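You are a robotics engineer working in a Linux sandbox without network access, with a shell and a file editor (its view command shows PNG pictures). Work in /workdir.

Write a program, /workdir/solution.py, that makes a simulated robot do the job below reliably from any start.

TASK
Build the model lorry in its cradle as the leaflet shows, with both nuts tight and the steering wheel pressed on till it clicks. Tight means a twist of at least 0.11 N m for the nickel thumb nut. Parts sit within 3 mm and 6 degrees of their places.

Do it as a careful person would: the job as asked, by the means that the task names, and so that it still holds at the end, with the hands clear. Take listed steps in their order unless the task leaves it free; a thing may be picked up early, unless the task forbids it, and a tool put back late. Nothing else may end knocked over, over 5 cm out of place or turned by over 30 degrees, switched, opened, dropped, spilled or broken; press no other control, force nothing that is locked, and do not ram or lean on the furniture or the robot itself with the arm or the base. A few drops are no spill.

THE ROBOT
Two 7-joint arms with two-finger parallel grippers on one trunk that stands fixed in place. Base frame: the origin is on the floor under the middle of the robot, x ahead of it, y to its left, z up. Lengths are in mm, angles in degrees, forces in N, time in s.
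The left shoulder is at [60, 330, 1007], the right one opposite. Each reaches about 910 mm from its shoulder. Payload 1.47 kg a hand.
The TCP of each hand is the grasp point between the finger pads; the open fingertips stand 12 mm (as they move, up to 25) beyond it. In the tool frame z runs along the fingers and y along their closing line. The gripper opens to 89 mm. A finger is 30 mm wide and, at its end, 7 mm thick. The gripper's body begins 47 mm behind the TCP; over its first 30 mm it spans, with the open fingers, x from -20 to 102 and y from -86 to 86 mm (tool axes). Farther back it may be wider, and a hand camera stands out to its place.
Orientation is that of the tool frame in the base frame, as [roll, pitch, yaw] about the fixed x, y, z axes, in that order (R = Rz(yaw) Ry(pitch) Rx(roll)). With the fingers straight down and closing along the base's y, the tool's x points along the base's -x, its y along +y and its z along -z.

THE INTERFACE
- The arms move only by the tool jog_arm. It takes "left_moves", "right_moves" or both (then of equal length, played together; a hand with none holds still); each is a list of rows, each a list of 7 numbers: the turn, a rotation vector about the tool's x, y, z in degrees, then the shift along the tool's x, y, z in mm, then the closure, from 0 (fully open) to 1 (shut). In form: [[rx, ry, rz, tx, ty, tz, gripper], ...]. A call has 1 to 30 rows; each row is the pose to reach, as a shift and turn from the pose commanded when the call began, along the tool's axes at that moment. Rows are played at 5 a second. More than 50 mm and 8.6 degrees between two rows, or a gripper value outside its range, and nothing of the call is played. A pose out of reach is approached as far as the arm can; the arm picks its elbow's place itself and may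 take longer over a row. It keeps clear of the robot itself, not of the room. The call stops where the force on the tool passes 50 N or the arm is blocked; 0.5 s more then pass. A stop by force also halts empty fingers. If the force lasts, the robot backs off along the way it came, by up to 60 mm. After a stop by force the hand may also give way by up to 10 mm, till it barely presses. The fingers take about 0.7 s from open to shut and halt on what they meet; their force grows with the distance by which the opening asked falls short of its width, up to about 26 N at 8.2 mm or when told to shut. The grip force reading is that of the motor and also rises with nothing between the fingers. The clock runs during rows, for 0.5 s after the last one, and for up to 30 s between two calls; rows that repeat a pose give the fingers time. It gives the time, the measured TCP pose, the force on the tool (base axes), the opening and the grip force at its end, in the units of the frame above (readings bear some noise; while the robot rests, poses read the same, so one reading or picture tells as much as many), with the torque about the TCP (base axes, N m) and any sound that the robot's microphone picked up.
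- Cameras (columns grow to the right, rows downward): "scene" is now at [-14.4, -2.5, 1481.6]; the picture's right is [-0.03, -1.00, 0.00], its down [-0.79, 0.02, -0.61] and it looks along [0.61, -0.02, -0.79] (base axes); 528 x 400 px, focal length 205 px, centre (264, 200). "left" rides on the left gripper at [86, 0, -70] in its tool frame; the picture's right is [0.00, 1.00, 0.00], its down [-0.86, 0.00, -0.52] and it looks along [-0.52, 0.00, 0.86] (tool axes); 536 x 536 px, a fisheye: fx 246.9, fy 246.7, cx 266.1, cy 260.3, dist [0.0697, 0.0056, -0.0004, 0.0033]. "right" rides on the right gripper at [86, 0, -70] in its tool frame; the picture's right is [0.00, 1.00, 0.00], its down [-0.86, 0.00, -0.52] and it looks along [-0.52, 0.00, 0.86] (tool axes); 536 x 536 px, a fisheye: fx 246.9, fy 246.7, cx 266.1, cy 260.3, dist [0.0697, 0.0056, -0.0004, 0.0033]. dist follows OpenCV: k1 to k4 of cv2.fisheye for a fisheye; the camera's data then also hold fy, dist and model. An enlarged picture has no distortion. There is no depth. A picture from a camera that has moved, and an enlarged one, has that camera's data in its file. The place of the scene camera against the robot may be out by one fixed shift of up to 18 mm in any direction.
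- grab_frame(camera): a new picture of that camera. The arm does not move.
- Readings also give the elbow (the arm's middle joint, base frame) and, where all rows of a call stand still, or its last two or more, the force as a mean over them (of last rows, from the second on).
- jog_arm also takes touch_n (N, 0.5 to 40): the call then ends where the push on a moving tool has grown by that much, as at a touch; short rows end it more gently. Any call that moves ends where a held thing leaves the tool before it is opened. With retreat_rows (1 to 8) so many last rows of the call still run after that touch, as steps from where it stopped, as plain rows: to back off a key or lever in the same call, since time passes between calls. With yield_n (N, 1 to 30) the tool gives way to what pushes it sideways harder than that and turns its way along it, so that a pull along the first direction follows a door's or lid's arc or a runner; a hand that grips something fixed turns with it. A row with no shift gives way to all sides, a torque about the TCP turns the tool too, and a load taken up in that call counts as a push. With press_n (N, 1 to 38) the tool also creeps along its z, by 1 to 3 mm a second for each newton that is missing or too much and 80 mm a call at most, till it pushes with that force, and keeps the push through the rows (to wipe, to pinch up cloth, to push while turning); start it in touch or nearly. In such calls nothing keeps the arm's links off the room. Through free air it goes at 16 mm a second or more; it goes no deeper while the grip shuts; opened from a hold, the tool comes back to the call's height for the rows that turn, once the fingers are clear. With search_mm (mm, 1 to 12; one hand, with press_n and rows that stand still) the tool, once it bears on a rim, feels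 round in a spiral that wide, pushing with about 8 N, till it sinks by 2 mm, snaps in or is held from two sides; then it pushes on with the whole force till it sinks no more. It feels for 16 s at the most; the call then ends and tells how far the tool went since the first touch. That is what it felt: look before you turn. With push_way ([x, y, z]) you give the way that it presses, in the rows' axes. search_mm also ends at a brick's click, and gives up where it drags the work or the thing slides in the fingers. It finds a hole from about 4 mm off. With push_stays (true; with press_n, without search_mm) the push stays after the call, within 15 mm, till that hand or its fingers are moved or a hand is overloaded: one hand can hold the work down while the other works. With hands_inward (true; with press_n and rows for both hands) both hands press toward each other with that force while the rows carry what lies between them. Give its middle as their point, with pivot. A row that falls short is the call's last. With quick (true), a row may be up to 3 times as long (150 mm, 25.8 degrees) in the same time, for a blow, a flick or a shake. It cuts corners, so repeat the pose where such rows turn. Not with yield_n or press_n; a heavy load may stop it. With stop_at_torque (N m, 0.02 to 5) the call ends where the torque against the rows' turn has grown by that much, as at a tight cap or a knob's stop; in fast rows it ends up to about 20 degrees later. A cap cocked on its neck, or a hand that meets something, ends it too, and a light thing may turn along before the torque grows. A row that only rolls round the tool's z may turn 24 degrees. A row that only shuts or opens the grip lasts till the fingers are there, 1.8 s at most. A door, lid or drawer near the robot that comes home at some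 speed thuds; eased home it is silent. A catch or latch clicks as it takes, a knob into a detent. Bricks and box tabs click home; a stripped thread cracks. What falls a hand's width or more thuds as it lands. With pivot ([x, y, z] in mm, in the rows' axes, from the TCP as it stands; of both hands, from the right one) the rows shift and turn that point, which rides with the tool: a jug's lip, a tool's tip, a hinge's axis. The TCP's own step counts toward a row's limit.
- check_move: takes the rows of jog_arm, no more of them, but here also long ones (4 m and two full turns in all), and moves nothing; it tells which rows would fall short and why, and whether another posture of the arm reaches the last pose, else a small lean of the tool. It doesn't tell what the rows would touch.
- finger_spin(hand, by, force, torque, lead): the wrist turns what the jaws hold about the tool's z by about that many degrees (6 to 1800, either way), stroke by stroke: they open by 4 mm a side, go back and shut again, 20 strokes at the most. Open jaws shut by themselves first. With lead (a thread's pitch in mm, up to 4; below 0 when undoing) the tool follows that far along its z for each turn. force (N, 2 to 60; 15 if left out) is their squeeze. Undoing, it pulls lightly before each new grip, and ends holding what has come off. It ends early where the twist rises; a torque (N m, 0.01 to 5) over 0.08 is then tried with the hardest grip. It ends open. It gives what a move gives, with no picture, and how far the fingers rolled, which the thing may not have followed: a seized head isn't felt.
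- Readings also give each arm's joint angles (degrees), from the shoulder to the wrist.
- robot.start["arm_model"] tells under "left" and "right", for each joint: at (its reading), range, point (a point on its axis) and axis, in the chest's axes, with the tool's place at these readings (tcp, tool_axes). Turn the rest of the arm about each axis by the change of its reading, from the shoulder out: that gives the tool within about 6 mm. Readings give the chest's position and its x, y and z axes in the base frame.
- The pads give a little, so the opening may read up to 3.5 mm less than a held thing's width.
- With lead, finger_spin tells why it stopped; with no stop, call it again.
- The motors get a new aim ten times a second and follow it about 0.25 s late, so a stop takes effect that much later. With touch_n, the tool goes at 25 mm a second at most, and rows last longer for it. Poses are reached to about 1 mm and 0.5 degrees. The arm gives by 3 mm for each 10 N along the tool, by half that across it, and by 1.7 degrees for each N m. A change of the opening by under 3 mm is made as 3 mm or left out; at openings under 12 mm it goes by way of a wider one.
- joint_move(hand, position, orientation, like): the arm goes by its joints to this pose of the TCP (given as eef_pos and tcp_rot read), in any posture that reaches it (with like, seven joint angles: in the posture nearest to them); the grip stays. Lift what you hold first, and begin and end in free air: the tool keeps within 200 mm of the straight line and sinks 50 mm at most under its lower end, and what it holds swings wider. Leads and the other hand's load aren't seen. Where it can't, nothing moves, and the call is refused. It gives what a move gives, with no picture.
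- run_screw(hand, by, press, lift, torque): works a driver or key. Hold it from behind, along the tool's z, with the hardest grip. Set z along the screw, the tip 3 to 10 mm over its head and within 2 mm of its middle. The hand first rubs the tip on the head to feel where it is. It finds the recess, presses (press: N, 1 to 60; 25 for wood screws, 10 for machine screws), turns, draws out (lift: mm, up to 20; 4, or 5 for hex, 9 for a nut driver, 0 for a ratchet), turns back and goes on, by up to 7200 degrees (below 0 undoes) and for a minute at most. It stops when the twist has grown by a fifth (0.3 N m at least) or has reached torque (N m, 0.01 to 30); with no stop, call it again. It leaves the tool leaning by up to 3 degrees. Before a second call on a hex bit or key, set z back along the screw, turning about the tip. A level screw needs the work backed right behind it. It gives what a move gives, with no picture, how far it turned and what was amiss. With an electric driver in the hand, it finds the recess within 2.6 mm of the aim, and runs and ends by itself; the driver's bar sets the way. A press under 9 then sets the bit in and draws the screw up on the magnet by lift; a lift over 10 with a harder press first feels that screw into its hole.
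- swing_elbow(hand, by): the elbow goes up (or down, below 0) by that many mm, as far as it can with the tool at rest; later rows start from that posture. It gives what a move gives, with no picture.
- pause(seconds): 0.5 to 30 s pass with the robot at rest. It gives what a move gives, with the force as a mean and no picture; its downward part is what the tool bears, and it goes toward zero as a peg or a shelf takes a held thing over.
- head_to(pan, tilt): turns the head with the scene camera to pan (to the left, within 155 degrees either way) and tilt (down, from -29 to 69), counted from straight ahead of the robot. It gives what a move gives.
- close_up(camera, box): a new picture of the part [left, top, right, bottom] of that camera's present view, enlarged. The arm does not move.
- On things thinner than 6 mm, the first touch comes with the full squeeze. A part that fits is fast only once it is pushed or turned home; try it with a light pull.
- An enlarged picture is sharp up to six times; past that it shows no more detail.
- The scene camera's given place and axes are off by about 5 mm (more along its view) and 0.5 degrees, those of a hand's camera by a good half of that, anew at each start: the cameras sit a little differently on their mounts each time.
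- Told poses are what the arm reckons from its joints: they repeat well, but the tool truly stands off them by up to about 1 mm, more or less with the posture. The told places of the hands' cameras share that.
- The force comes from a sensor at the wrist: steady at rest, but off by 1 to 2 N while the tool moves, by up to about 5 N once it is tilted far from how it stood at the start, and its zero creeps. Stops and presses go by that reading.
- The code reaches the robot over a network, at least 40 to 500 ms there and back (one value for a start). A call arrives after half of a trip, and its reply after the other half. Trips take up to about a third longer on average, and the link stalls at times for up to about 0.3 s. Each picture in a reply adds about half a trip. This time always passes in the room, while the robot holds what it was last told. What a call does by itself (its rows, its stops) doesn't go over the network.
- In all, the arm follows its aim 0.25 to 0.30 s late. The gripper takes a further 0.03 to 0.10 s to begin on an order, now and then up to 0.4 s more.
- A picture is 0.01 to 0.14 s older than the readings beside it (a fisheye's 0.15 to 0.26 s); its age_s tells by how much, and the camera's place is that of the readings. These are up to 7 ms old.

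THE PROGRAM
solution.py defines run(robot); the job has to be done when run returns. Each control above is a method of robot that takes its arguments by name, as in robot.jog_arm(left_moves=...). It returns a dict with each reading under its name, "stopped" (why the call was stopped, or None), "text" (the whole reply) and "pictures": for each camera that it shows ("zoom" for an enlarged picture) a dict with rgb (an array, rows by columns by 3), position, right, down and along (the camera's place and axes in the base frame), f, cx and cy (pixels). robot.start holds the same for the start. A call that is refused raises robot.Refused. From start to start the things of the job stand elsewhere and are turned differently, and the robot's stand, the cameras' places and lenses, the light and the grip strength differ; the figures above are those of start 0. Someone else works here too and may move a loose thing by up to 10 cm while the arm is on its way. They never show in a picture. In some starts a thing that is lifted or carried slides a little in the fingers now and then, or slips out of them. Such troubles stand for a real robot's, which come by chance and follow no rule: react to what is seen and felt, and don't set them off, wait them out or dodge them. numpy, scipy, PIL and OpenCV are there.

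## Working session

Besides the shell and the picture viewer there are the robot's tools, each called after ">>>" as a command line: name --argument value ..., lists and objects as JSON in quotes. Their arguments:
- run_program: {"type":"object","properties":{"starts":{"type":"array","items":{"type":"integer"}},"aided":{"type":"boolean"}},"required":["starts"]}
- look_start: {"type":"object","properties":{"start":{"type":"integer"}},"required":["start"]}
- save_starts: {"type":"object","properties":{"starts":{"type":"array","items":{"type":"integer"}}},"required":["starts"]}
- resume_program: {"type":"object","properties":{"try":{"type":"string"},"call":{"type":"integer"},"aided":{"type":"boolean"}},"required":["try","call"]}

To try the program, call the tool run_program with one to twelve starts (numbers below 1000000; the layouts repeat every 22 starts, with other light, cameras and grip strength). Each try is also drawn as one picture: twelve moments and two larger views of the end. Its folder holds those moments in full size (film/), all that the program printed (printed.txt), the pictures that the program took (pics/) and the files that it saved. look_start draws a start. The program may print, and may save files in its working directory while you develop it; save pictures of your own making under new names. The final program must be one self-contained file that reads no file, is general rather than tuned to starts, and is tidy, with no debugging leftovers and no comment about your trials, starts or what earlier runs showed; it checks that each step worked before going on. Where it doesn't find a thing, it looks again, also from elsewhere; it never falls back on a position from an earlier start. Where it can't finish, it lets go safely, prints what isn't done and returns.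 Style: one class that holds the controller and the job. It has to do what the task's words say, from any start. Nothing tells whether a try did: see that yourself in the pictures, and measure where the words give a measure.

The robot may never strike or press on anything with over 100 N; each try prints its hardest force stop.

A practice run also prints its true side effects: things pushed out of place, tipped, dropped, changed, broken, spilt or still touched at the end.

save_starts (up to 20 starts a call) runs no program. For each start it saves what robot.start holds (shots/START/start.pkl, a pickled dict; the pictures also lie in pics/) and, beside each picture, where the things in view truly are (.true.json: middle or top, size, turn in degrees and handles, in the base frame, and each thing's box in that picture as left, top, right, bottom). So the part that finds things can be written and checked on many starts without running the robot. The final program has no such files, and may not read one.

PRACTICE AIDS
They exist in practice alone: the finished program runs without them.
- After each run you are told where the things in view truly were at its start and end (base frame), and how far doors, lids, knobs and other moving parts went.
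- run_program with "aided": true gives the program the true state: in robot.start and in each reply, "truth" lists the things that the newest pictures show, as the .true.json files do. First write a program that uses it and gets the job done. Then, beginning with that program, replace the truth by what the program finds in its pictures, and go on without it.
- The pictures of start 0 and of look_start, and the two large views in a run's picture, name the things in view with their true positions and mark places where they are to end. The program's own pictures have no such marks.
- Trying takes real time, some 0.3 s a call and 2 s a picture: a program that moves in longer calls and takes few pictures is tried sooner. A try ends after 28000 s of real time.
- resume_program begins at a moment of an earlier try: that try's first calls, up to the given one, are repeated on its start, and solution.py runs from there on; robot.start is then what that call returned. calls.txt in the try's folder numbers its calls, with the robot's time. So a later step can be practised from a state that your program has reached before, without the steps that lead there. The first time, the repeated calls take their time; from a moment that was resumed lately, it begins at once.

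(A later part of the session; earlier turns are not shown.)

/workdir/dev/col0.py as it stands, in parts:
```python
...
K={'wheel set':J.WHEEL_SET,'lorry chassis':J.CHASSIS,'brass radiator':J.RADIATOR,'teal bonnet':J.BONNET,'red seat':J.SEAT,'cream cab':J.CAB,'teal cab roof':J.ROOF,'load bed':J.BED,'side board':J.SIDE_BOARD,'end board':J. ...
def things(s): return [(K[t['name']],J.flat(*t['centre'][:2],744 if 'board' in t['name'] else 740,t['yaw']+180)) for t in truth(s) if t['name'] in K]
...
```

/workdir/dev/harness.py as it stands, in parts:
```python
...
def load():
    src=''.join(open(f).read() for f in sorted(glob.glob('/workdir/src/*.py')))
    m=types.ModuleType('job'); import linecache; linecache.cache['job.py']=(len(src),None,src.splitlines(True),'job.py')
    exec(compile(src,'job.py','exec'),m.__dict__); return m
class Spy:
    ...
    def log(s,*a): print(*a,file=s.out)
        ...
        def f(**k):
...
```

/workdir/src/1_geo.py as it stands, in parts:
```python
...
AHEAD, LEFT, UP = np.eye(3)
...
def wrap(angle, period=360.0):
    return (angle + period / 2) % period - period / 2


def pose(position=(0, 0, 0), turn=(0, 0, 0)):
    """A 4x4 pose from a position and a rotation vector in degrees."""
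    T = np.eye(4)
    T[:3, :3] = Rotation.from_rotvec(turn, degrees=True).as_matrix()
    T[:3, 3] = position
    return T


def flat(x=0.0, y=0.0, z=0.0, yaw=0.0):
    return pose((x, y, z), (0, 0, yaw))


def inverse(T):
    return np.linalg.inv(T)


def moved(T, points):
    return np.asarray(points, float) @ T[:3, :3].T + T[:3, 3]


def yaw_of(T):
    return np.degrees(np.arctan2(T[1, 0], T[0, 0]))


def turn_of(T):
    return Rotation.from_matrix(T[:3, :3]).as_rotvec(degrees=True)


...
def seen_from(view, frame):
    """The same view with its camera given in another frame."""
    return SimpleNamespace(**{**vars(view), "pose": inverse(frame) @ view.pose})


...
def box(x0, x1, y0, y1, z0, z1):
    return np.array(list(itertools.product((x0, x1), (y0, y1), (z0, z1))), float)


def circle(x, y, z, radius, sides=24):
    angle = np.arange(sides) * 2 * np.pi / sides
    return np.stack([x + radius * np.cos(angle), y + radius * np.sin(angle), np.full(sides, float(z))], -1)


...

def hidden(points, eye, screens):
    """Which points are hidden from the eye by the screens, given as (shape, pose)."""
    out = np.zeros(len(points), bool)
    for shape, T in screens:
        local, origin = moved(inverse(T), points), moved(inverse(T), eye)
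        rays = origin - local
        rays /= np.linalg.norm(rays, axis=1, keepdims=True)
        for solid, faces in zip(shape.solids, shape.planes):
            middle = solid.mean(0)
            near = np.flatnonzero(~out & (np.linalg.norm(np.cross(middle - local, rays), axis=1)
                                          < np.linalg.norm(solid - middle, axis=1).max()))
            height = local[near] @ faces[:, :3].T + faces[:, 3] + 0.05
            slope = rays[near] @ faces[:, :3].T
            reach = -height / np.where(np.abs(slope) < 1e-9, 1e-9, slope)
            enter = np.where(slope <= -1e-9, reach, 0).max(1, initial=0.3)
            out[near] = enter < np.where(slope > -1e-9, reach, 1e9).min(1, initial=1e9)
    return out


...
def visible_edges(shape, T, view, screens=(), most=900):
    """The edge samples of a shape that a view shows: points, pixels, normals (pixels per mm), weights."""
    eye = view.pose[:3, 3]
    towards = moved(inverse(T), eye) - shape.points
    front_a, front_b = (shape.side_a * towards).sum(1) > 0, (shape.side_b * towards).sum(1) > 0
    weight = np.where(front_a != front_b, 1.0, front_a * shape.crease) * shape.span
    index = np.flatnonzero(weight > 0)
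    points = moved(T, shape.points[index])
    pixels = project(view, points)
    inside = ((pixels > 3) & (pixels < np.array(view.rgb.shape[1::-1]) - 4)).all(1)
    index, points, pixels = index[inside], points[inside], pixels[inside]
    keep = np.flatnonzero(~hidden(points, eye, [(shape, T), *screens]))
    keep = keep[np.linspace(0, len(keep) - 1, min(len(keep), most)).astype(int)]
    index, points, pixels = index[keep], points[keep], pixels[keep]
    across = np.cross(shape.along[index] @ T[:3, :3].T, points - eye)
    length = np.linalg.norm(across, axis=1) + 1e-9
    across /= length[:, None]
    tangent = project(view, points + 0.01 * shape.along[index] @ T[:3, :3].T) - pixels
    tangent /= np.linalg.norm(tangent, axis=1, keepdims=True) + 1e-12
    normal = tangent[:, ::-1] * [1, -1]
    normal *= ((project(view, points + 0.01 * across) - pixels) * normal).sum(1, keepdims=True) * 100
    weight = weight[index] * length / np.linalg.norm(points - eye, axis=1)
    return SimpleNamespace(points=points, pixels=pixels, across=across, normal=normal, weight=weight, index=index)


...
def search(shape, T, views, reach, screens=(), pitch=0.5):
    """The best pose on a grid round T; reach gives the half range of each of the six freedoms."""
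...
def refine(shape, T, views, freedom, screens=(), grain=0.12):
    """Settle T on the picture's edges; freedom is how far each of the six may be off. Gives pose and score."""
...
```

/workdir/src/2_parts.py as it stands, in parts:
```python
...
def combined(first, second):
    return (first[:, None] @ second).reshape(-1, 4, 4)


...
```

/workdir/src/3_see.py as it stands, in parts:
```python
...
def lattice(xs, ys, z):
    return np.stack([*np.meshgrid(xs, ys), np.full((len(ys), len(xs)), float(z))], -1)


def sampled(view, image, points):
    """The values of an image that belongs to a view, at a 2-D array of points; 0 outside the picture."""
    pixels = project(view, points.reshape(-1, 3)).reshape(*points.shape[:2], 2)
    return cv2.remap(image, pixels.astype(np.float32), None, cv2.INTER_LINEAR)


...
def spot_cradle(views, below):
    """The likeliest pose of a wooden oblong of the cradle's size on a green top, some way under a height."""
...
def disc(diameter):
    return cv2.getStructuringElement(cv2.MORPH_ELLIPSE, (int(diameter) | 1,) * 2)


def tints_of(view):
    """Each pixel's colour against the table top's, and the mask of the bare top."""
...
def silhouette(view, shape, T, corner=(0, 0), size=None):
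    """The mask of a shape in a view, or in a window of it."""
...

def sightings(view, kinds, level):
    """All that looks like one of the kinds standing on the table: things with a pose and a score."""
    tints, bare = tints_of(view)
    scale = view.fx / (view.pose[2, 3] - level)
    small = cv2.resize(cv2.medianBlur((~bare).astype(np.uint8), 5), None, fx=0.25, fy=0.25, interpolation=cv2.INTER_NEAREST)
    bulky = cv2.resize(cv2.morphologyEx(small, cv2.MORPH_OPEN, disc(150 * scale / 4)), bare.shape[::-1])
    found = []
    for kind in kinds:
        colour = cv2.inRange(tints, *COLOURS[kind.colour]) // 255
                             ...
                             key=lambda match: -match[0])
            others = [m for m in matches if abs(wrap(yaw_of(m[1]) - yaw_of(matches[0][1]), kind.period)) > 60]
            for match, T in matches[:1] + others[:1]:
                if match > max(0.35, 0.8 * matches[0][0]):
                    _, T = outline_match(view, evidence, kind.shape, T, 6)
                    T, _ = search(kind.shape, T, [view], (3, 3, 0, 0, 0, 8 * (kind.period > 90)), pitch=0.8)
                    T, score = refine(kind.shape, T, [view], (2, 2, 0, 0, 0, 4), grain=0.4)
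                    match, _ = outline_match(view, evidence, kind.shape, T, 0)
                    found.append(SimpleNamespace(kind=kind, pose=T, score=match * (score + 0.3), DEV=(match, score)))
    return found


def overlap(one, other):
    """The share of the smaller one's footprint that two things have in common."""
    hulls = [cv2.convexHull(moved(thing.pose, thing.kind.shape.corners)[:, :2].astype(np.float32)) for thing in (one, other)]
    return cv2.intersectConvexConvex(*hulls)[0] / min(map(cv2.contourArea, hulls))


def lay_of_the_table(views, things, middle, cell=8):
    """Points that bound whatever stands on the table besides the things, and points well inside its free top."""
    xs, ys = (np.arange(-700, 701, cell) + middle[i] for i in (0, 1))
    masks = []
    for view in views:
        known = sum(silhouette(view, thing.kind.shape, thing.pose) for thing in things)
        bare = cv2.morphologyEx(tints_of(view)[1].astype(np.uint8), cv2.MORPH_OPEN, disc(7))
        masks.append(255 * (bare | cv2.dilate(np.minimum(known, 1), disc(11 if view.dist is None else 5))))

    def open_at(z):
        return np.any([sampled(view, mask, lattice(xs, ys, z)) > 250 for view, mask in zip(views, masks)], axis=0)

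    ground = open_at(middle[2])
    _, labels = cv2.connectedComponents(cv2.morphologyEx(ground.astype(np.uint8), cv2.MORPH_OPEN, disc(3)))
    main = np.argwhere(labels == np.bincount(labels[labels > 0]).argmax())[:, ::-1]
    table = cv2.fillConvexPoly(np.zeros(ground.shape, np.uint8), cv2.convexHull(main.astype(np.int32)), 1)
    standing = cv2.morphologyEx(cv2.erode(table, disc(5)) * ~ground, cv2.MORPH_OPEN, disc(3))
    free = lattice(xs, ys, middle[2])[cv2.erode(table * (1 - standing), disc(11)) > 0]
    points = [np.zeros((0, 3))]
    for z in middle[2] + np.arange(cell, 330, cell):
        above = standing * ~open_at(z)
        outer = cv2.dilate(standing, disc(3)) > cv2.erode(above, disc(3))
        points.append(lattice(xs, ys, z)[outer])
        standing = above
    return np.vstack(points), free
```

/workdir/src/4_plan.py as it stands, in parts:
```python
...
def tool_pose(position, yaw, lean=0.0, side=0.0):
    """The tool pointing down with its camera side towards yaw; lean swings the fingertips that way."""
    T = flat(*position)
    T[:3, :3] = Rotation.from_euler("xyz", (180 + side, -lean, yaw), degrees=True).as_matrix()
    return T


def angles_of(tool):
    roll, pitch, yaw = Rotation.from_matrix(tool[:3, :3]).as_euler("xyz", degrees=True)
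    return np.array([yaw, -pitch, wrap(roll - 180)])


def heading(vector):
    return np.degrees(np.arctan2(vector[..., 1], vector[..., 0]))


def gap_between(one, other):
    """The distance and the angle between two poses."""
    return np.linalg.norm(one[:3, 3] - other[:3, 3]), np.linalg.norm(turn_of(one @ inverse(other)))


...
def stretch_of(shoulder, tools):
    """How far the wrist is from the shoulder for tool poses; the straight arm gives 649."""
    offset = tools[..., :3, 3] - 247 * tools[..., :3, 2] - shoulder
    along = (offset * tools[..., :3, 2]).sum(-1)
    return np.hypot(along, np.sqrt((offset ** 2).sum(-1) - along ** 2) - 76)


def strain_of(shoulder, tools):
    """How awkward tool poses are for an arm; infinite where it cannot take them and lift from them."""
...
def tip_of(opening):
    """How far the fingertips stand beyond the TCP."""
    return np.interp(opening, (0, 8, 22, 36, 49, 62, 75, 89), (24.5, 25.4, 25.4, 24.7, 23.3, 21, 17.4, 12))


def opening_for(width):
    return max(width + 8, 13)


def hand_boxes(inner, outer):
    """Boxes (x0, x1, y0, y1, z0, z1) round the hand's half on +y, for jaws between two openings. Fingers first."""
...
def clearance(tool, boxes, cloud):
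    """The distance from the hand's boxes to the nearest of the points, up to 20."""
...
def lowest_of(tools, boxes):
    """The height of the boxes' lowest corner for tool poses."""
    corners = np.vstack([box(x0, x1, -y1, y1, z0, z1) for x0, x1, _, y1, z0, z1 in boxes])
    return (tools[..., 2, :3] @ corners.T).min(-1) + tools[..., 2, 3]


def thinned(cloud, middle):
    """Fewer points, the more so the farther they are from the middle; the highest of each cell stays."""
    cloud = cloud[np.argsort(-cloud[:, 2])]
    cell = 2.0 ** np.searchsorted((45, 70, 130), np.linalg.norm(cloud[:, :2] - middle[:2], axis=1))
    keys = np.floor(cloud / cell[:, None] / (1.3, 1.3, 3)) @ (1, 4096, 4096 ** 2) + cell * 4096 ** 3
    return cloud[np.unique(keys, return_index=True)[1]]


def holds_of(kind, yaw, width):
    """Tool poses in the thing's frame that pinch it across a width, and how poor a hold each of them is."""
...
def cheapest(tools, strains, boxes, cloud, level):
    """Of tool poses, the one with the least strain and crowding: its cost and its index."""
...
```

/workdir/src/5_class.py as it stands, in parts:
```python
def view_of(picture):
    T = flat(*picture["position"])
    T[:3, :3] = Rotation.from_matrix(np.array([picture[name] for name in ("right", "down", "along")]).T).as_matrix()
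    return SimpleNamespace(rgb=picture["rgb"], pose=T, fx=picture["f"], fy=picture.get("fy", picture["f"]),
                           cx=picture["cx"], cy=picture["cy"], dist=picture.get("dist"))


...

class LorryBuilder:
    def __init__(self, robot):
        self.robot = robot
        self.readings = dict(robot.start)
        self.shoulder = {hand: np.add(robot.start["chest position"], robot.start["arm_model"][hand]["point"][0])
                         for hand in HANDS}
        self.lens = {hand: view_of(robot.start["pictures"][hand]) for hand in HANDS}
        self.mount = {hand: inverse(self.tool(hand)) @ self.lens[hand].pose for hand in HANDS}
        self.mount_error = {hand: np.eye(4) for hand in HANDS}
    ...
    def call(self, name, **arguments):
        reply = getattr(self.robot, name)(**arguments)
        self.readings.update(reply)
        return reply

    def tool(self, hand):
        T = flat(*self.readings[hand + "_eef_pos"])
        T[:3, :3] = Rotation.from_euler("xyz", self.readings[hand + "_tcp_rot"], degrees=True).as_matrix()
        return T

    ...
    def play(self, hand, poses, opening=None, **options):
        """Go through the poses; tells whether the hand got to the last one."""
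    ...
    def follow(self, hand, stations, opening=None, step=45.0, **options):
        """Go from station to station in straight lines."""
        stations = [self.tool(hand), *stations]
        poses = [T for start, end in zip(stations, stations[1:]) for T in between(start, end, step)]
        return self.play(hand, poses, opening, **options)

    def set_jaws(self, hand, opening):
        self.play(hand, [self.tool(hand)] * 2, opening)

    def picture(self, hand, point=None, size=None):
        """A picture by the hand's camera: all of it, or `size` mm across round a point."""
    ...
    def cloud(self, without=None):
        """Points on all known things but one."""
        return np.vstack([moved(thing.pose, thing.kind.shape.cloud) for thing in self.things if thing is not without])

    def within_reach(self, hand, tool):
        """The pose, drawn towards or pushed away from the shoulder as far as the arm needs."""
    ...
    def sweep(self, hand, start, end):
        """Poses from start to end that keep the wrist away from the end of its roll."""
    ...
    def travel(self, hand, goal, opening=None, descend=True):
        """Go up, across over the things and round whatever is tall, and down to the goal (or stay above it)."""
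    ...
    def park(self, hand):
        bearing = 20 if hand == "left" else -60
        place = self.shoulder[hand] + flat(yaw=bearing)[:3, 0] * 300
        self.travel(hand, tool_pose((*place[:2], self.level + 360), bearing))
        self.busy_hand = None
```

View /workdir/m1.png

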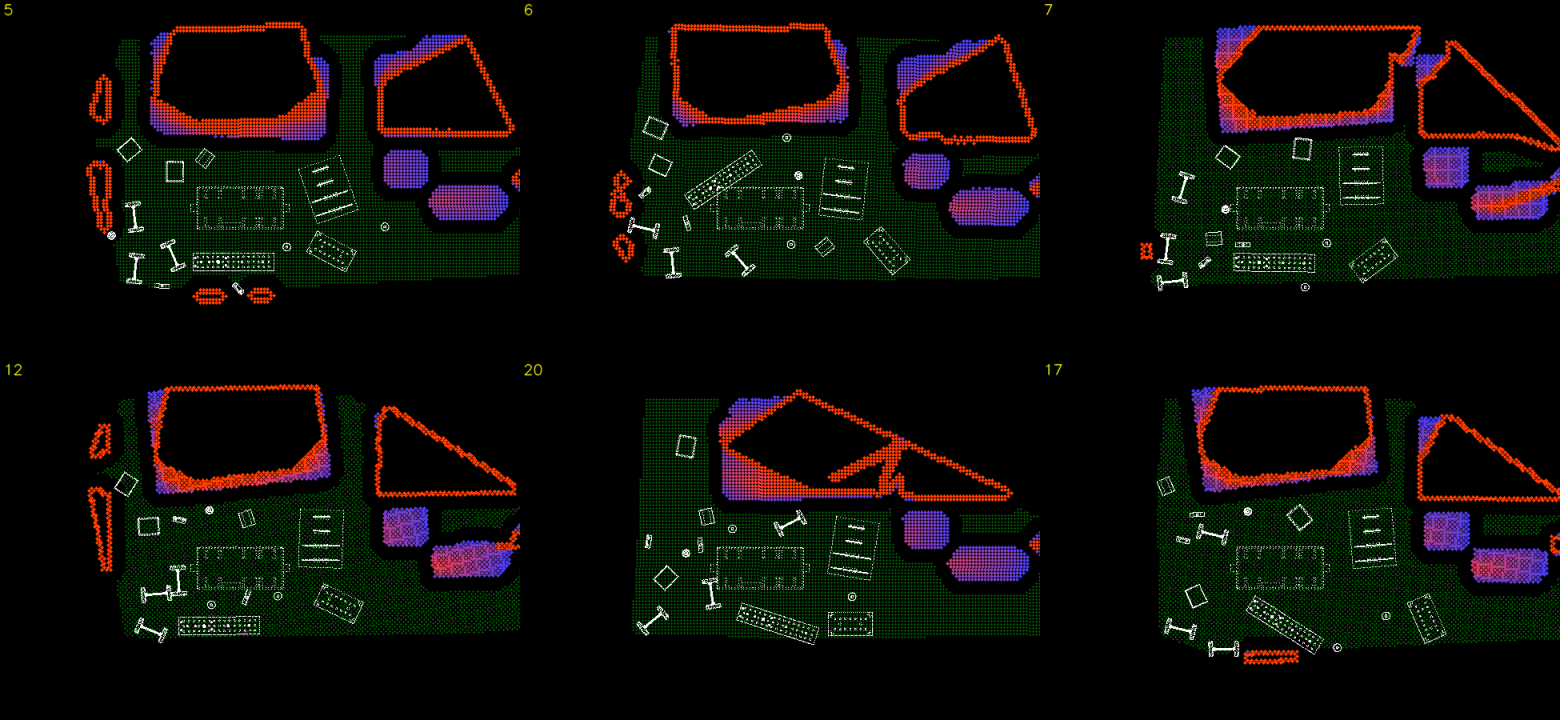

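```bash
cd /workdir; python3 - <<'EOF'
s=open('src/3_see.py').read()
a=s.index('def lay_of_the_table'); 
s=s[:a]+'''def lay_of_the_table(views, things, middle, cell=8):
    """Points that bound whatever stands on the table besides the things, and points well inside its free top."""
    xs, ys = (np.arange(-700, 701, cell) + middle[i] for i in (0, 1))
    bare = [cv2.morphologyEx(tints_of(view)[1].astype(np.uint8), cv2.MORPH_OPEN, disc(7)) for view in views]
    known = [np.max([silhouette(view, thing.kind.shape, thing.pose) for thing in things], axis=0) for view in views]
    explained = [a | cv2.dilate(b, disc(11 if view.dist is None else 5)) for a, b, view in zip(bare, known, views)]

    def shown(masks, z):
        points = lattice(xs, ys, z)
        return np.max([sampled(view, 255 * mask, points) > 250 for view, mask in zip(views, masks)], axis=0).astype(np.uint8)

    _, labels = cv2.connectedComponents(cv2.morphologyEx(shown(bare, middle[2]), cv2.MORPH_OPEN, disc(3)))
    main = np.argwhere(labels == np.bincount(labels[labels > 0]).argmax())[:, ::-1].astype(np.float32)
    table = cv2.fillConvexPoly(np.zeros(labels.shape, np.uint8), np.rint(cv2.boxPoints(cv2.minAreaRect(main))).astype(np.int32), 1)
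    standing = cv2.morphologyEx(cv2.erode(table, disc(5)) * (1 - shown(explained, middle[2])), cv2.MORPH_OPEN, disc(3))
    free = lattice(xs, ys, middle[2])[cv2.erode(table * (1 - standing), disc(11)) > 0]
    points = []
    for z in middle[2] + np.arange(cell, 330, cell):
        above = standing * (1 - shown(explained, z))
        points.append(lattice(xs, ys, z)[standing > cv2.erode(above, disc(3))])
        standing = above
    return np.vstack(points), free
'''
s=s.replace('''SimpleNamespace(kind=kind, pose=T, score=match * (score + 0.3), DEV=(match, score))''','''make_thing(kind, T, match * (score + 0.3))''')
s=s.replace('''def sightings(''','''def make_thing(kind, T, score=1.0):
    return SimpleNamespace(kind=kind, pose=T, score=score, seat=None)


def sightings(''')
open('src/3_see.py','w').write(s)

s=open('src/1_geo.py').read()
s=s.replace("[(shape, T), *screens]","[(shape, T), *screens, *view.screens]")
s=s.replace('''    return SimpleNamespace(**{**vars(view), "pose": inverse(frame) @ view.pose})''','''    screens = [(shape, inverse(frame) @ T) for shape, T in view.screens]
    return SimpleNamespace(**{**vars(view), "pose": inverse(frame) @ view.pose, "screens": screens})''')
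s=s.replace('''def hidden(''','''def merged(members):
    """One shape from several, given as (shape, pose)."""
    solids = [moved(T, solid) for shape, T in members for solid in shape.solids]
    whole = SimpleNamespace(solids=solids, corners=np.vstack(solids),
                            planes=[faces @ inverse(T) for shape, T in members for faces in shape.planes],
                            points=np.vstack([moved(T, shape.points) for shape, T in members]))
    for name in ("along", "side_a", "side_b"):
        setattr(whole, name, np.vstack([getattr(shape, name) @ T[:3, :3].T for shape, T in members]))
    for name in ("crease", "span"):
        setattr(whole, name, np.concatenate([getattr(shape, name) for shape, _ in members]))
    return whole


def hidden(''')
open('src/1_geo.py','w').write(s)
s=open('src/5_class.py').read()
s=s.replace('dist=picture.get("dist"))','dist=picture.get("dist"), screens=[])')
s=s.replace('''class LorryBuilder:''','''class Setback(Exception):
    """Something did not go as it should; the text says what."""


class LorryBuilder:''')
open('src/5_class.py','w').write(s)
EOF
cat > src/6_survey.py <<'EOF'

    # ------------------------------------------------------------ getting to know the place

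    def nearest_hand(self, point):
        return min(HANDS, key=lambda hand: np.linalg.norm(point - self.shoulder[hand]))

    def find_cradle(self):
        views = list(self.lens.values())
        height = min(self.tool(hand)[2, 3] for hand in HANDS)
        for turn in (0, 30, -25):
            if turn:
                for hand in HANDS:
                    bearing = heading(np.array([500, 0]) - self.shoulder[hand][:2]) + turn
                    place = self.shoulder[hand] + flat(yaw=bearing)[:3, 0] * 350
                    self.follow(hand, self.sweep(hand, self.tool(hand), tool_pose((*place[:2], height + 70), bearing, 25)))
                views = [self.picture(hand) for hand in HANDS]
            T, score = self.fit_cradle(spot_cradle(views, height), views)
            LOG('cradle', T[:3, 3], yaw_of(T), score)
            if score > 0.2:
                self.cradle = make_thing(CRADLE, T)
                self.things = [self.cradle]
                return
        raise Setback("the cradle was not found")

    def fit_cradle(self, guess, views):
        """The cradle's pose and score, trying it both ways round."""
        fits = []
        for way in (guess, guess @ flat(yaw=180)):
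            T, _ = search(CRADLE.shape, way, views, (10, 10, 10, 0, 0, 4), pitch=2)
            fits.append(refine(CRADLE.shape, T, views, (5, 5, 5, 0, 0, 3), grain=0.5))
        return max(fits, key=lambda fit: fit[1])

    def overlook(self, hand, point, height=350):
        """Put the hand's camera high over a point of the table."""
        bearing = self.bearing(hand, point)
        place = np.r_[point[:2], self.level + height] - 65 * flat(yaw=bearing)[:3, 0]
        self.travel(hand, self.within_reach(hand, tool_pose(place, bearing, 15)))

    def survey(self):
        """Look over the table, calibrate both cameras and list what there is."""
        for hand in HANDS:
            self.follow(hand, [flat(z=max(self.level + 360 - self.tool(hand)[2, 3], 0)) @ self.tool(hand)])
            self.park(hand)
        frame = self.cradle.pose @ flat(yaw=180 * (self.cradle.pose[:2, 1] @ self.cradle.pose[:2, 3] > 0))
        tiles = moved(frame, [(245, 70, 10), (245, -210, 10), (-15, -150, 10), (-15, 80, 10), (-275, -130, 10), (-275, 100, 10)])
        first = self.nearest_hand(frame[:3, 3])
        order = sorted(HANDS, key=lambda hand: hand == first)
        views = []
        for hand in order:
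            for point in tiles:
                if self.nearest_hand(point) == hand:
                    self.overlook(hand, point)
                    views += [(hand, self.picture(hand)), (hand, self.picture(hand, point, 400))]
        pictures = [view for _, view in views]
        self.cradle.pose, _ = self.fit_cradle(self.cradle.pose, pictures[1::2])
        self.others, _ = lay_of_the_table(pictures, self.things, self.cradle.pose[:3, 3])
        for hand in reversed(order):
            self.calibrate(hand)
        for hand, view in views:
            view.pose = view.pose @ self.mount_error[hand]
        self.take_stock(pictures[1::2], LOOSE)
        self.others, self.free_top = lay_of_the_table(pictures, self.things, self.cradle.pose[:3, 3])
        KEEP('survey', (views, self.cradle.pose))

    def calibrate(self, hand):
        """Find how the hand's camera really sits, from the cradle seen from four sides and one touch on it."""
        middle = moved(self.cradle.pose, (0, 0, 10))
        bearing, corners, fits = self.bearing(hand, middle), box(-108, 108, -52, 52, 0, 10), []
        for roll, height, back in ((-125, 110, 60), (-40, 160, -20), (40, 110, 70), (125, 160, 0)):
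            yaw = bearing + roll
            self.travel(hand, self.within_reach(hand, tool_pose(middle + height * UP - back * flat(yaw=yaw)[:3, 0], yaw)))
            view = self.picture(hand, middle, 260)
            T, _ = search(CRADLE.shape, self.cradle.pose, [view], (12, 12, 10, 0, 0, 2), pitch=1.5)
            for grain in (0.5, 0.25, 0.15):
                T, score = refine(CRADLE.shape, T, [view], (3, 3, 3, 1, 1, 1), grain=grain)
            SHOW('cal', view, [(CRADLE.shape, T)], score)
            if score > 0.25:
                fits.append((view.pose, moved(inverse(view.pose) @ T, corners)))
        if len(fits) < 3:
            raise Setback("the %s camera does not show the cradle well enough" % hand)
        level, above = self.level, tool_pose(middle + 42 * UP, bearing + 90)
        if stretch_of(self.shoulder[hand], above) < 640:
            self.travel(hand, flat(z=60) @ above, 0)
            if not self.follow(hand, [above], touch_n=3) or self.follow(hand, [flat(z=-35) @ above], step=1.5, touch_n=2):
                raise Setback("the cradle is not at the height where it was seen")
            level = self.tool(hand)[2, 3] - tip_of(0) - 10
            self.follow(hand, [flat(z=60) @ above], FULL_OPENING)

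        def misfit(x):
            error, cradle = pose(x[:3], x[3:6]), flat(x[6], x[7], level, x[8])
            return np.r_[np.ravel([moved(camera @ error, seen) - moved(cradle, corners) for camera, seen in fits]),
                         x[:6] / (20, 20, 20, 3, 3, 3)]

        x = least_squares(misfit, np.r_[np.zeros(6), middle[:2], yaw_of(self.cradle.pose)], loss="cauchy", f_scale=0.7).x
        LOG('cal', hand, x.round(2), level, 'rms', misfit(x)[:-6].reshape(-1, 3).std(0).round(2))
        self.mount_error[hand] = pose(x[:3], x[3:6])
        if hand == self.nearest_hand(middle):
            self.cradle.pose = flat(x[6], x[7], level, x[8])

    def of_kind(self, *kinds):
        return [thing for thing in self.things if any(thing.kind is kind for kind in kinds)]

    def take_stock(self, views, kinds):
        """Add what the views show of the kinds and is not listed yet."""
        found = [(thing, view) for view in views for thing in sightings(view, kinds, self.level)]
        for thing, view in sorted(found, key=lambda pair: -pair[0].score):
            if (thing.score > 0.38 and len(self.of_kind(thing.kind)) < thing.kind.count
                    and all(overlap(thing, other) < 0.3 for other in self.things)):
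                self.things.append(thing)
                LOG('found', thing.kind.name, thing.pose[:3, 3], round(yaw_of(thing.pose), 1), round(thing.score, 2))
                if thing.kind is HOLDER:
                    self.list_boards(thing, views)

    def list_boards(self, holder, views):
        """Find which way round the holder stands by its long and short boards."""
        ways = [holder.pose @ flat(yaw=yaw) for yaw in HALF_TURN]
        boards = merged([(kind.shape, flat(0, y, 4)) for kind, y in BOARDS_IN_HOLDER])
        scores = [sum(refine(boards, T, [view], (1.5, 1.5, 1.5, 0, 0, 1), grain=0.4)[1] for view in views) for T in ways]
        LOG('holder ways', scores)
        holder.pose = ways[np.argmax(scores)]
        self.things += [make_thing(kind, holder.pose @ flat(0, y, 4)) for kind, y in BOARDS_IN_HOLDER]
EOF
cat > src/7_job.py <<'EOF'

    # ------------------------------------------------------------ planning

    def plan(self, thing, goals, hands=HANDS, upright=False):
        """The best hand and hold to bring a thing to one of the goals, or None."""
        kind = thing.kind
        if kind.holds is None:
            kind.holds = [(yaw, width, *holds_of(kind, yaw, width)) for yaw, width in kind.widths]
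        around = np.vstack([self.cloud(thing), self.others])
        sources, targets = thing.pose @ kind.alike, combined(np.array(goals), kind.alike)
        clouds = [thinned(around[around[:, 2] > T[2, 3] - 8], T[:3, 3]) for T in (thing.pose, np.mean(goals, axis=0))]
        options = []
        for hand, (_, width, grips, costs) in itertools.product(hands, kind.holds):
            usable = np.flatnonzero(((sources[:, None, 2, :3] @ grips[:, :3, 2].T) < -0.2).any((0, 1))
                                    & ((targets[:, None, 2, :3] @ grips[:, :3, 2].T) < -0.2).any((0, 1)))
            if upright:
                usable = usable[(grips[usable, 2, 2] < -0.999) & (np.linalg.norm(grips[usable, :2, 3], axis=1) < 0.5)]
            boxes = hand_boxes(width, opening_for(width))
            ends = [poses @ grips[usable, None] for poses in (sources, targets)]
            strains = [np.where(lowest_of(tools, boxes) > self.level + 1, strain_of(self.shoulder[hand], tools), np.inf) for tools in ends]
            turn = abs(wrap(heading(ends[0][..., :3, 0]) - heading(self.tool(hand)[:3, 0])))
            strains[0] += turn / 300 + 0.5 * (hand != self.busy_hand)
            bounds = costs[usable] + strains[0].min(1) + strains[1].min(1)
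            options += [(bounds[i], costs[usable[i]], hand, width, grips[usable[i]], [e[i] for e in ends], [s[i] for s in strains])
                        for i in np.flatnonzero(np.isfinite(bounds))]
        best, own = None, thinned(kind.shape.cloud, kind.middle)
        for count, (bound, cost, hand, width, grip, ends, strains) in enumerate(sorted(options, key=lambda option: option[0])):
            if best is not None and bound > best.cost - 0.05:
                break
            boxes, chosen = hand_boxes(width, opening_for(width)), []
            for side in (1, 0):
                extra, index = cheapest(ends[side], strains[side], boxes, clouds[side], self.level)
                cost += extra
                chosen.append(index)
                if cost >= (np.inf if best is None else best.cost):
                    break
            else:
                if clearance(grip, hand_boxes(opening_for(width), opening_for(width)), own) > 2:
                    room = clearance(ends[0][chosen[1]], boxes, clouds[0])
                    best = SimpleNamespace(cost=cost, hand=hand, width=width, grip=grip, source=sources[chosen[1]], room=room,
                                           goal=chosen[0] // len(kind.alike), turn=kind.alike[chosen[0] % len(kind.alike)])
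        LOG('plan', kind.name, len(options), locals().get('count'), best and (best.hand, round(best.cost, 1), best.width, best.grip[:3, 3], angles_of(best.grip), 'goal', best.goal, 'room', round(best.room, 1)))
        return best

    # ------------------------------------------------------------ looking closely

    def screens(self, near, *without):
        """The things round a pose that may hide what is being fitted."""
        return [(thing.kind.shape, thing.pose) for thing in self.things
                if not any(thing is other for other in without) and np.linalg.norm(thing.pose[:2, 3] - near[:2, 3]) < 170]

    def refit(self, thing, view, reach, turn=6):
        """Correct the pose of a thing that stands on something level; gives the fit's score."""
        shape, screens = thing.kind.shape, self.screens(thing.pose, thing)
        turn *= thing.kind.period > 90
        fits = []
        for way in HALF_TURN if thing.kind.period == 360 else (0,):
            T, _ = search(shape, thing.pose @ flat(yaw=way), [view], (reach, reach, 1, 0, 0, turn), screens, 0.3 + reach / 12)
            T, _ = refine(shape, T, [view], (2, 2, 0.5, 0, 0, turn / 2), screens, 0.3)
            fits.append(refine(shape, T, [view], (1, 1, 0.3, 0, 0, turn / 4), screens, 0.15))
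        T, score = max(fits, key=lambda fit: fit[1])
        SHOW('refit ' + thing.kind.name, view, [(shape, T)], [f[1] for f in fits], T[:3, 3] - thing.pose[:3, 3], wrap(yaw_of(T) - yaw_of(thing.pose)))
        if score > 0.3:
            thing.pose = T
        return score

    def look_in_hand(self, view):
        """Correct where the held thing sits in the fingers; gives the fit's score."""
        thing, close = self.held, seen_from(view, view.tool)
        shape, T = thing.kind.shape, inverse(thing.grip)
        T, _ = search(shape, T, [close], (2, 1, 0, 0, 0, 0), pitch=0.3)
        T, _ = refine(shape, T, [close], (1.5, 1, 0.4, 0.5, 1.5, 1), grain=0.2)
        T, score = refine(shape, T, [close], (1, 1, 0.2, 0.3, 1, 1), grain=0.12)
        SHOW('hand ' + thing.kind.name, close, [(shape, T)], score, (T - inverse(thing.grip))[:3, 3], turn_of(T @ thing.grip))
        thing.grip, thing.pose = inverse(T), view.tool @ T
        return score

    def guides_of(self, step):
        return [thing for kind in step.guides for thing in self.of_kind(kind) if thing.seat is not None or kind is CRADLE]

    def look_at_lorry(self, step, view):
        """Correct the pose of all that is built from the step's guides; gives the fit's score."""
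        guides = self.guides_of(step)
        frame = guides[0].pose
        shape = merged([(thing.kind.shape, inverse(frame) @ thing.pose) for thing in guides])
        screens = self.screens(frame, *guides)
        T, _ = search(shape, frame, [view], (3, 3, 1, 0, 0, 1.5), screens)
        T, _ = refine(shape, T, [view], (1.5, 1.5, 1, 0, 0, 1), screens, 0.2)
        T, score = refine(shape, T, [view], (1, 1, 0.5, 0.1, 0.1, 0.5), screens, 0.12)
        SHOW('lorry', view, [(shape, T)], score, (T - frame)[:3, 3], turn_of(T @ inverse(frame)), screens=screens)
        if score > 0.25:
            shift = flat(*T[:3, 3], yaw_of(T)) @ inverse(frame)
            for thing in self.things:
                if thing.seat is not None or thing is guides[0]:
                    thing.pose = shift @ thing.pose
        return score

    # ------------------------------------------------------------ picking and placing

    def pick(self, thing, goals, upright):
        """Take the thing with a hold that suits one of the goals; gives the plan."""
        plan = self.plan(thing, goals, upright=upright)
        for _ in range(3):
            if plan is None:
                raise Setback("no hold suits the " + thing.kind.name)
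            hand, aim = plan.hand, plan.source @ plan.grip
            top = moved(thing.pose, thing.kind.shape.corners)[:, 2].max()
            lift = top + 8 - lowest_of(aim, hand_boxes(plan.width, plan.width))
            self.travel(hand, flat(z=min(lift, 45)) @ aim, min(max(plan.width + 24, 50), FULL_OPENING), descend=False)
            size = np.linalg.norm(np.ptp(thing.kind.shape.corners, axis=0))
            view = self.picture(hand, moved(thing.pose, thing.kind.middle), min(size + 40, 190))
            if self.refit(thing, view, 6) < 0.3:
                raise Setback("the %s is not where it was" % thing.kind.name)
            plan = self.plan(thing, goals, upright=upright)
            if plan is not None and plan.hand == hand and np.less(gap_between(aim, plan.source @ plan.grip), (25, 25)).all():
                break
        aim = plan.source @ plan.grip
        opening = min(opening_for(plan.width) + np.clip(plan.room - 3, 0, 6), FULL_OPENING)
        self.follow(hand, [flat(z=self.tool(hand)[2, 3] - aim[2, 3]) @ aim] * 2, opening)
        if not self.follow(hand, [flat(z=6) @ aim], touch_n=3) or not self.follow(hand, [aim], step=3, touch_n=3):
            self.follow(hand, [flat(z=40) @ self.tool(hand)])
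            raise Setback("the fingers met something beside the " + thing.kind.name)
        self.set_jaws(hand, 0)
        if not -4 < self.width(hand) - plan.width < 2.5:
            self.set_jaws(hand, opening)
            raise Setback("the fingers missed the " + thing.kind.name)
        T = inverse(self.tool(hand)) @ plan.source
        LOG('grasp', (T - inverse(plan.grip))[:3, 3], turn_of(T @ plan.grip), self.width(hand))
        thing.grip = inverse(flat(T[0, 3], 0, T[2, 3]) @ flat(*-inverse(plan.grip)[:3, 3] * (1, 0, 1)) @ inverse(plan.grip))
        self.held = thing
        return plan

    def place(self, step, plan, seat):
        hand, thing = plan.hand, self.held

        def aim(height):
            return flat(z=height) @ self.guides_of(step)[0].pose @ seat @ plan.turn @ thing.grip

        self.travel(hand, aim(step.entry + 5))
        for _ in range(4):
            self.play(hand, [self.tool(hand)])
            view = self.picture(hand, moved(self.tool(hand) @ inverse(thing.grip), thing.kind.middle * 0) - step.entry / 2 * UP, 150)
            self.look_in_hand(view)
            self.look_at_lorry(step, view)
            error = (aim(0) - view.tool)[:2, 3]
            LOG('error', error, turn_of(aim(0) @ inverse(view.tool)))
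            self.follow(hand, [aim(step.entry + 3)])
            if np.linalg.norm(error) < 0.7:
                break
        depth = 0.3 if thing.kind not in (NUT, STEERING_WHEEL) else 0
        down = self.follow(hand, [aim(depth)], step=2, touch_n=2)
        LOG('down', down, (self.tool(hand) - aim(0))[:3, 3])
        if thing.kind is NUT:
            for _ in range(4):
                reply = self.call("finger_spin", hand=hand, by=1440, force=15, torque=0.15, lead=0.8)
                LOG(reply["text"][:600], (self.tool(hand) - aim(0))[:3, 3])
                if reply["stopped"]:
                    break
        elif thing.kind is STEERING_WHEEL:
            self.play(hand, [self.tool(hand)] * 10, press_n=20)
            LOG('press', (self.tool(hand) - aim(0))[:3, 3])
        self.set_jaws(hand, opening_for(plan.width))
        thing.pose, thing.seat, self.held = self.guides_of(step)[0].pose @ seat, seat, None
        self.follow(hand, [flat(z=step.entry + 15) @ self.tool(hand)])
        view = self.picture(hand, moved(thing.pose, thing.kind.middle), 150)
        T, score = refine(thing.kind.shape, thing.pose, [view], (1.5, 1.5, 1.5, 1, 1, 1), self.screens(thing.pose, thing), 0.25)
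        SHOW('placed ' + thing.kind.name, view, [(thing.kind.shape, T)], score, (inverse(thing.pose) @ T)[:3, 3], turn_of(inverse(thing.pose) @ T), screens=self.screens(thing.pose, thing))
        thing.pose = flat(*T[:2, 3], thing.pose[2, 3], yaw_of(T))

    def fit_one(self, step):
        taken = [thing.seat for thing in self.of_kind(step.kind)]
        seats = [seat for seat in step.seats if not any(seat is other for other in taken)]
        goals = [self.guides_of(step)[0].pose @ seat for seat in seats]
        thing = [thing for thing in self.of_kind(step.kind) if thing.seat is None][0]
        plan = self.pick(thing, goals, step.kind is NUT)
        self.place(step, plan, seats[plan.goal])

    def run(self):
        self.find_cradle()
        self.survey()
        for step in LEAFLET:
            for _ in step.seats:
                self.fit_one(step)
        self.park(self.busy_hand)
EOF
cat >> dev/harness.py <<'EOF'
def hooks(J,spy):
    import cv2,os
    J.LOG=spy.log; os.makedirs('dbg',exist_ok=True)
    def SHOW(tag,view,items,*info,screens=()):
        im=view.rgb.copy()
        for sh,T in items:
            for u in J.visible_edges(sh,T,view,screens,500).pixels: cv2.circle(im,tuple(np.round(u*8).astype(int)),6,(255,0,255),-1,cv2.LINE_AA,3)
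        cv2.putText(im,f'{spy.n} {tag}',(4,18),0,.6,(255,255,0),1,cv2.LINE_AA)
        cv2.imwrite(f'dbg/{spy.n:03d}_{tag.replace(" ","_")}.jpg',im[...,::-1]); spy.log('  ',tag,*[np.round(x,2) for x in info])
    J.SHOW=SHOW
    J.KEEP=lambda name,x: pickle.dump(x,open(name+'.pkl','wb'))
def main(robot):
    import traceback
    J=load(); spy=Spy(robot); hooks(J,spy); b=J.LorryBuilder(spy)
    try: b.run()
    except Exception as e: spy.log(traceback.format_exc()); print('EXC',repr(e)[:200])
EOF
cat > solution.py <<'EOF'
import sys; sys.path.insert(0,'/workdir/dev')
import harness
def run(robot): harness.main(robot)
EOF
cat > dev/plan0.py <<'EOF'
from col0 import *
import time,types
J.LOG=lambda *a:None
KD={k.name:k for k in list(K.values())+[J.CRADLE,J.HOLDER]}
for s in map(int,sys.argv[1:]):
    th,O,free=pickle.load(open(f'dev/world{s}.pkl','rb')); st=pickle.load(open(f'shots/{s}/start.pkl','rb'))
    b=J.LorryBuilder(types.SimpleNamespace(start=st)); b.things=[J.make_thing(KD[n],T) for n,T in th]; b.cradle=b.things[0]; b.others=O; b.free_top=free; out=[]
    for step in J.LEAFLET:
        for _ in step.seats:
            taken=[t.seat for t in b.of_kind(step.kind)]; seats=[x for x in step.seats if not any(x is o for o in taken)]
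            goals=[b.guides_of(step)[0].pose@x for x in seats]; t=[t for t in b.of_kind(step.kind) if t.seat is None][0]
            t0=time.time(); p=b.plan(t,goals,upright=step.kind is J.NUT); dt=time.time()-t0
            g=p.goal if p else 0; t.pose,t.seat=goals[g],seats[g]
            if p:
                a=J.angles_of(p.grip); tip=J.moved(p.grip,[0,0,J.tip_of(p.width)]); b.busy_hand=p.hand
                out.append('%s %s c%.1f w%d lean%d tip(%d,%d,%.1f) r%d %.1fs'%(t.kind.name[:5],p.hand[0],p.cost,p.width,round(a[1]),*tip,p.room,dt))
            else: out.append(t.kind.name[:5]+' NONE %.1fs'%dt)
    print(s,' | '.join(out))
EOF
python3 - <<'EOF'
s=open('/workdir/dev/obs0.py').read().replace("    F=[x","    for h,f,v in views: f.screens=v.screens=[]\n    F=[x")
open('/workdir/dev/obs0.py','w').write(s)
EOF
(python3 dev/obs0.py 2 15 17 20 >/dev/null &  python3 dev/obs0.py 5 6 7 12; wait); python3 dev/plan0.py 15 7
```

```text
5 11724 4633 0.5088741779327393
6 11474 4861 0.8541896343231201
7 12334 4565 0.60841965675354
12 10844 4584 0.605168342590332
15 wheel l c1.4 w4 lean0 tip(0,0,12.2) r20 4.0s | wheel r c1.2 w4 lean0 tip(0,0,12.2) r20 2.2s | wheel r c2.4 w4 lean0 tip(0,0,13.2) r3 6.2s | chass r c2.4 w44 lean0 tip(16,0,15.0) r20 2.2s | load  l c3.9 w58 lean0 tip(0,0,5.0) r20 1.8s | nut r c4.2 w19 lean0 tip(0,0,3.8) r20 0.3s | nut r c3.7 w19 lean0 tip(0,0,3.8) r13 0.2s | end b r c1.5 w1 lean0 tip(0,0,21.0) r13 1.7s | end b r c1.5 w1 lean0 tip(0,0,21.0) r13 0.9s | side  r c0.9 w1 lean0 tip(0,0,19.0) r11 1.7s | side  r c0.9 w1 lean0 tip(0,0,19.0) r11 0.7s | seat l c4.2 w32 lean0 tip(10,0,5.2) r7 1.1s | bonne l c1.2 w32 lean0 tip(0,0,15.7) r17 1.3s | radia l c4.3 w36 lean0 tip(12,0,15.9) r6 14.5s | steer l c6.4 w19 lean0 tip(4,0,2.1) r9 5.7s | cab l c1.3 w48 lean0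 tip(0,0,48.0) r20 3.6s | roof l c3.9 w52 lean0 tip(-2,0,5.2) r11 2.9s
7 wheel l c1.7 w4 lean0 tip(0,0,12.2) r20 4.3s | wheel l c1.2 w4 lean0 tip(0,0,12.2) r20 2.2s | wheel l c1.2 w4 lean0 tip(0,0,12.2) r20 1.5s | chass l c2.5 w44 lean0 tip(16,0,15.0) r20 0.6s | load  l c8.7 w58 lean20 tip(-6,0,7.6) r20 0.5s | nut l c4.0 w19 lean0 tip(0,0,3.8) r20 0.4s | nut l c3.7 w19 lean0 tip(0,0,3.8) r20 0.2s | end b l c9.3 w1 lean30 tip(-3,0,24.0) r8 2.7s | end b l c10.5 w1 lean40 tip(9,0,27.5) r9 1.0s | side  l c7.0 w1 lean20 tip(1,0,22.9) r9 1.2s | side  l c8.0 w1 lean30 tip(6,0,23.1) r7 1.0s | seat l c3.3 w32 lean0 tip(8,0,5.2) r4 1.2s | bonne l c1.1 w32 lean0 tip(0,0,15.7) r20 1.0s | radia l c2.9 w36 lean0 tip(-12,0,5.9) r12 3.9s | steer l c9.2 w19 lean0 tip(4,0,1.1) r2 9.3s | cab l c2.4 w40 lean0 tip(0,-12,51.0) r8 9.8s | roof l c7.7 w44 lean-10 tip(0,10,6.3) r6 4.5s
```

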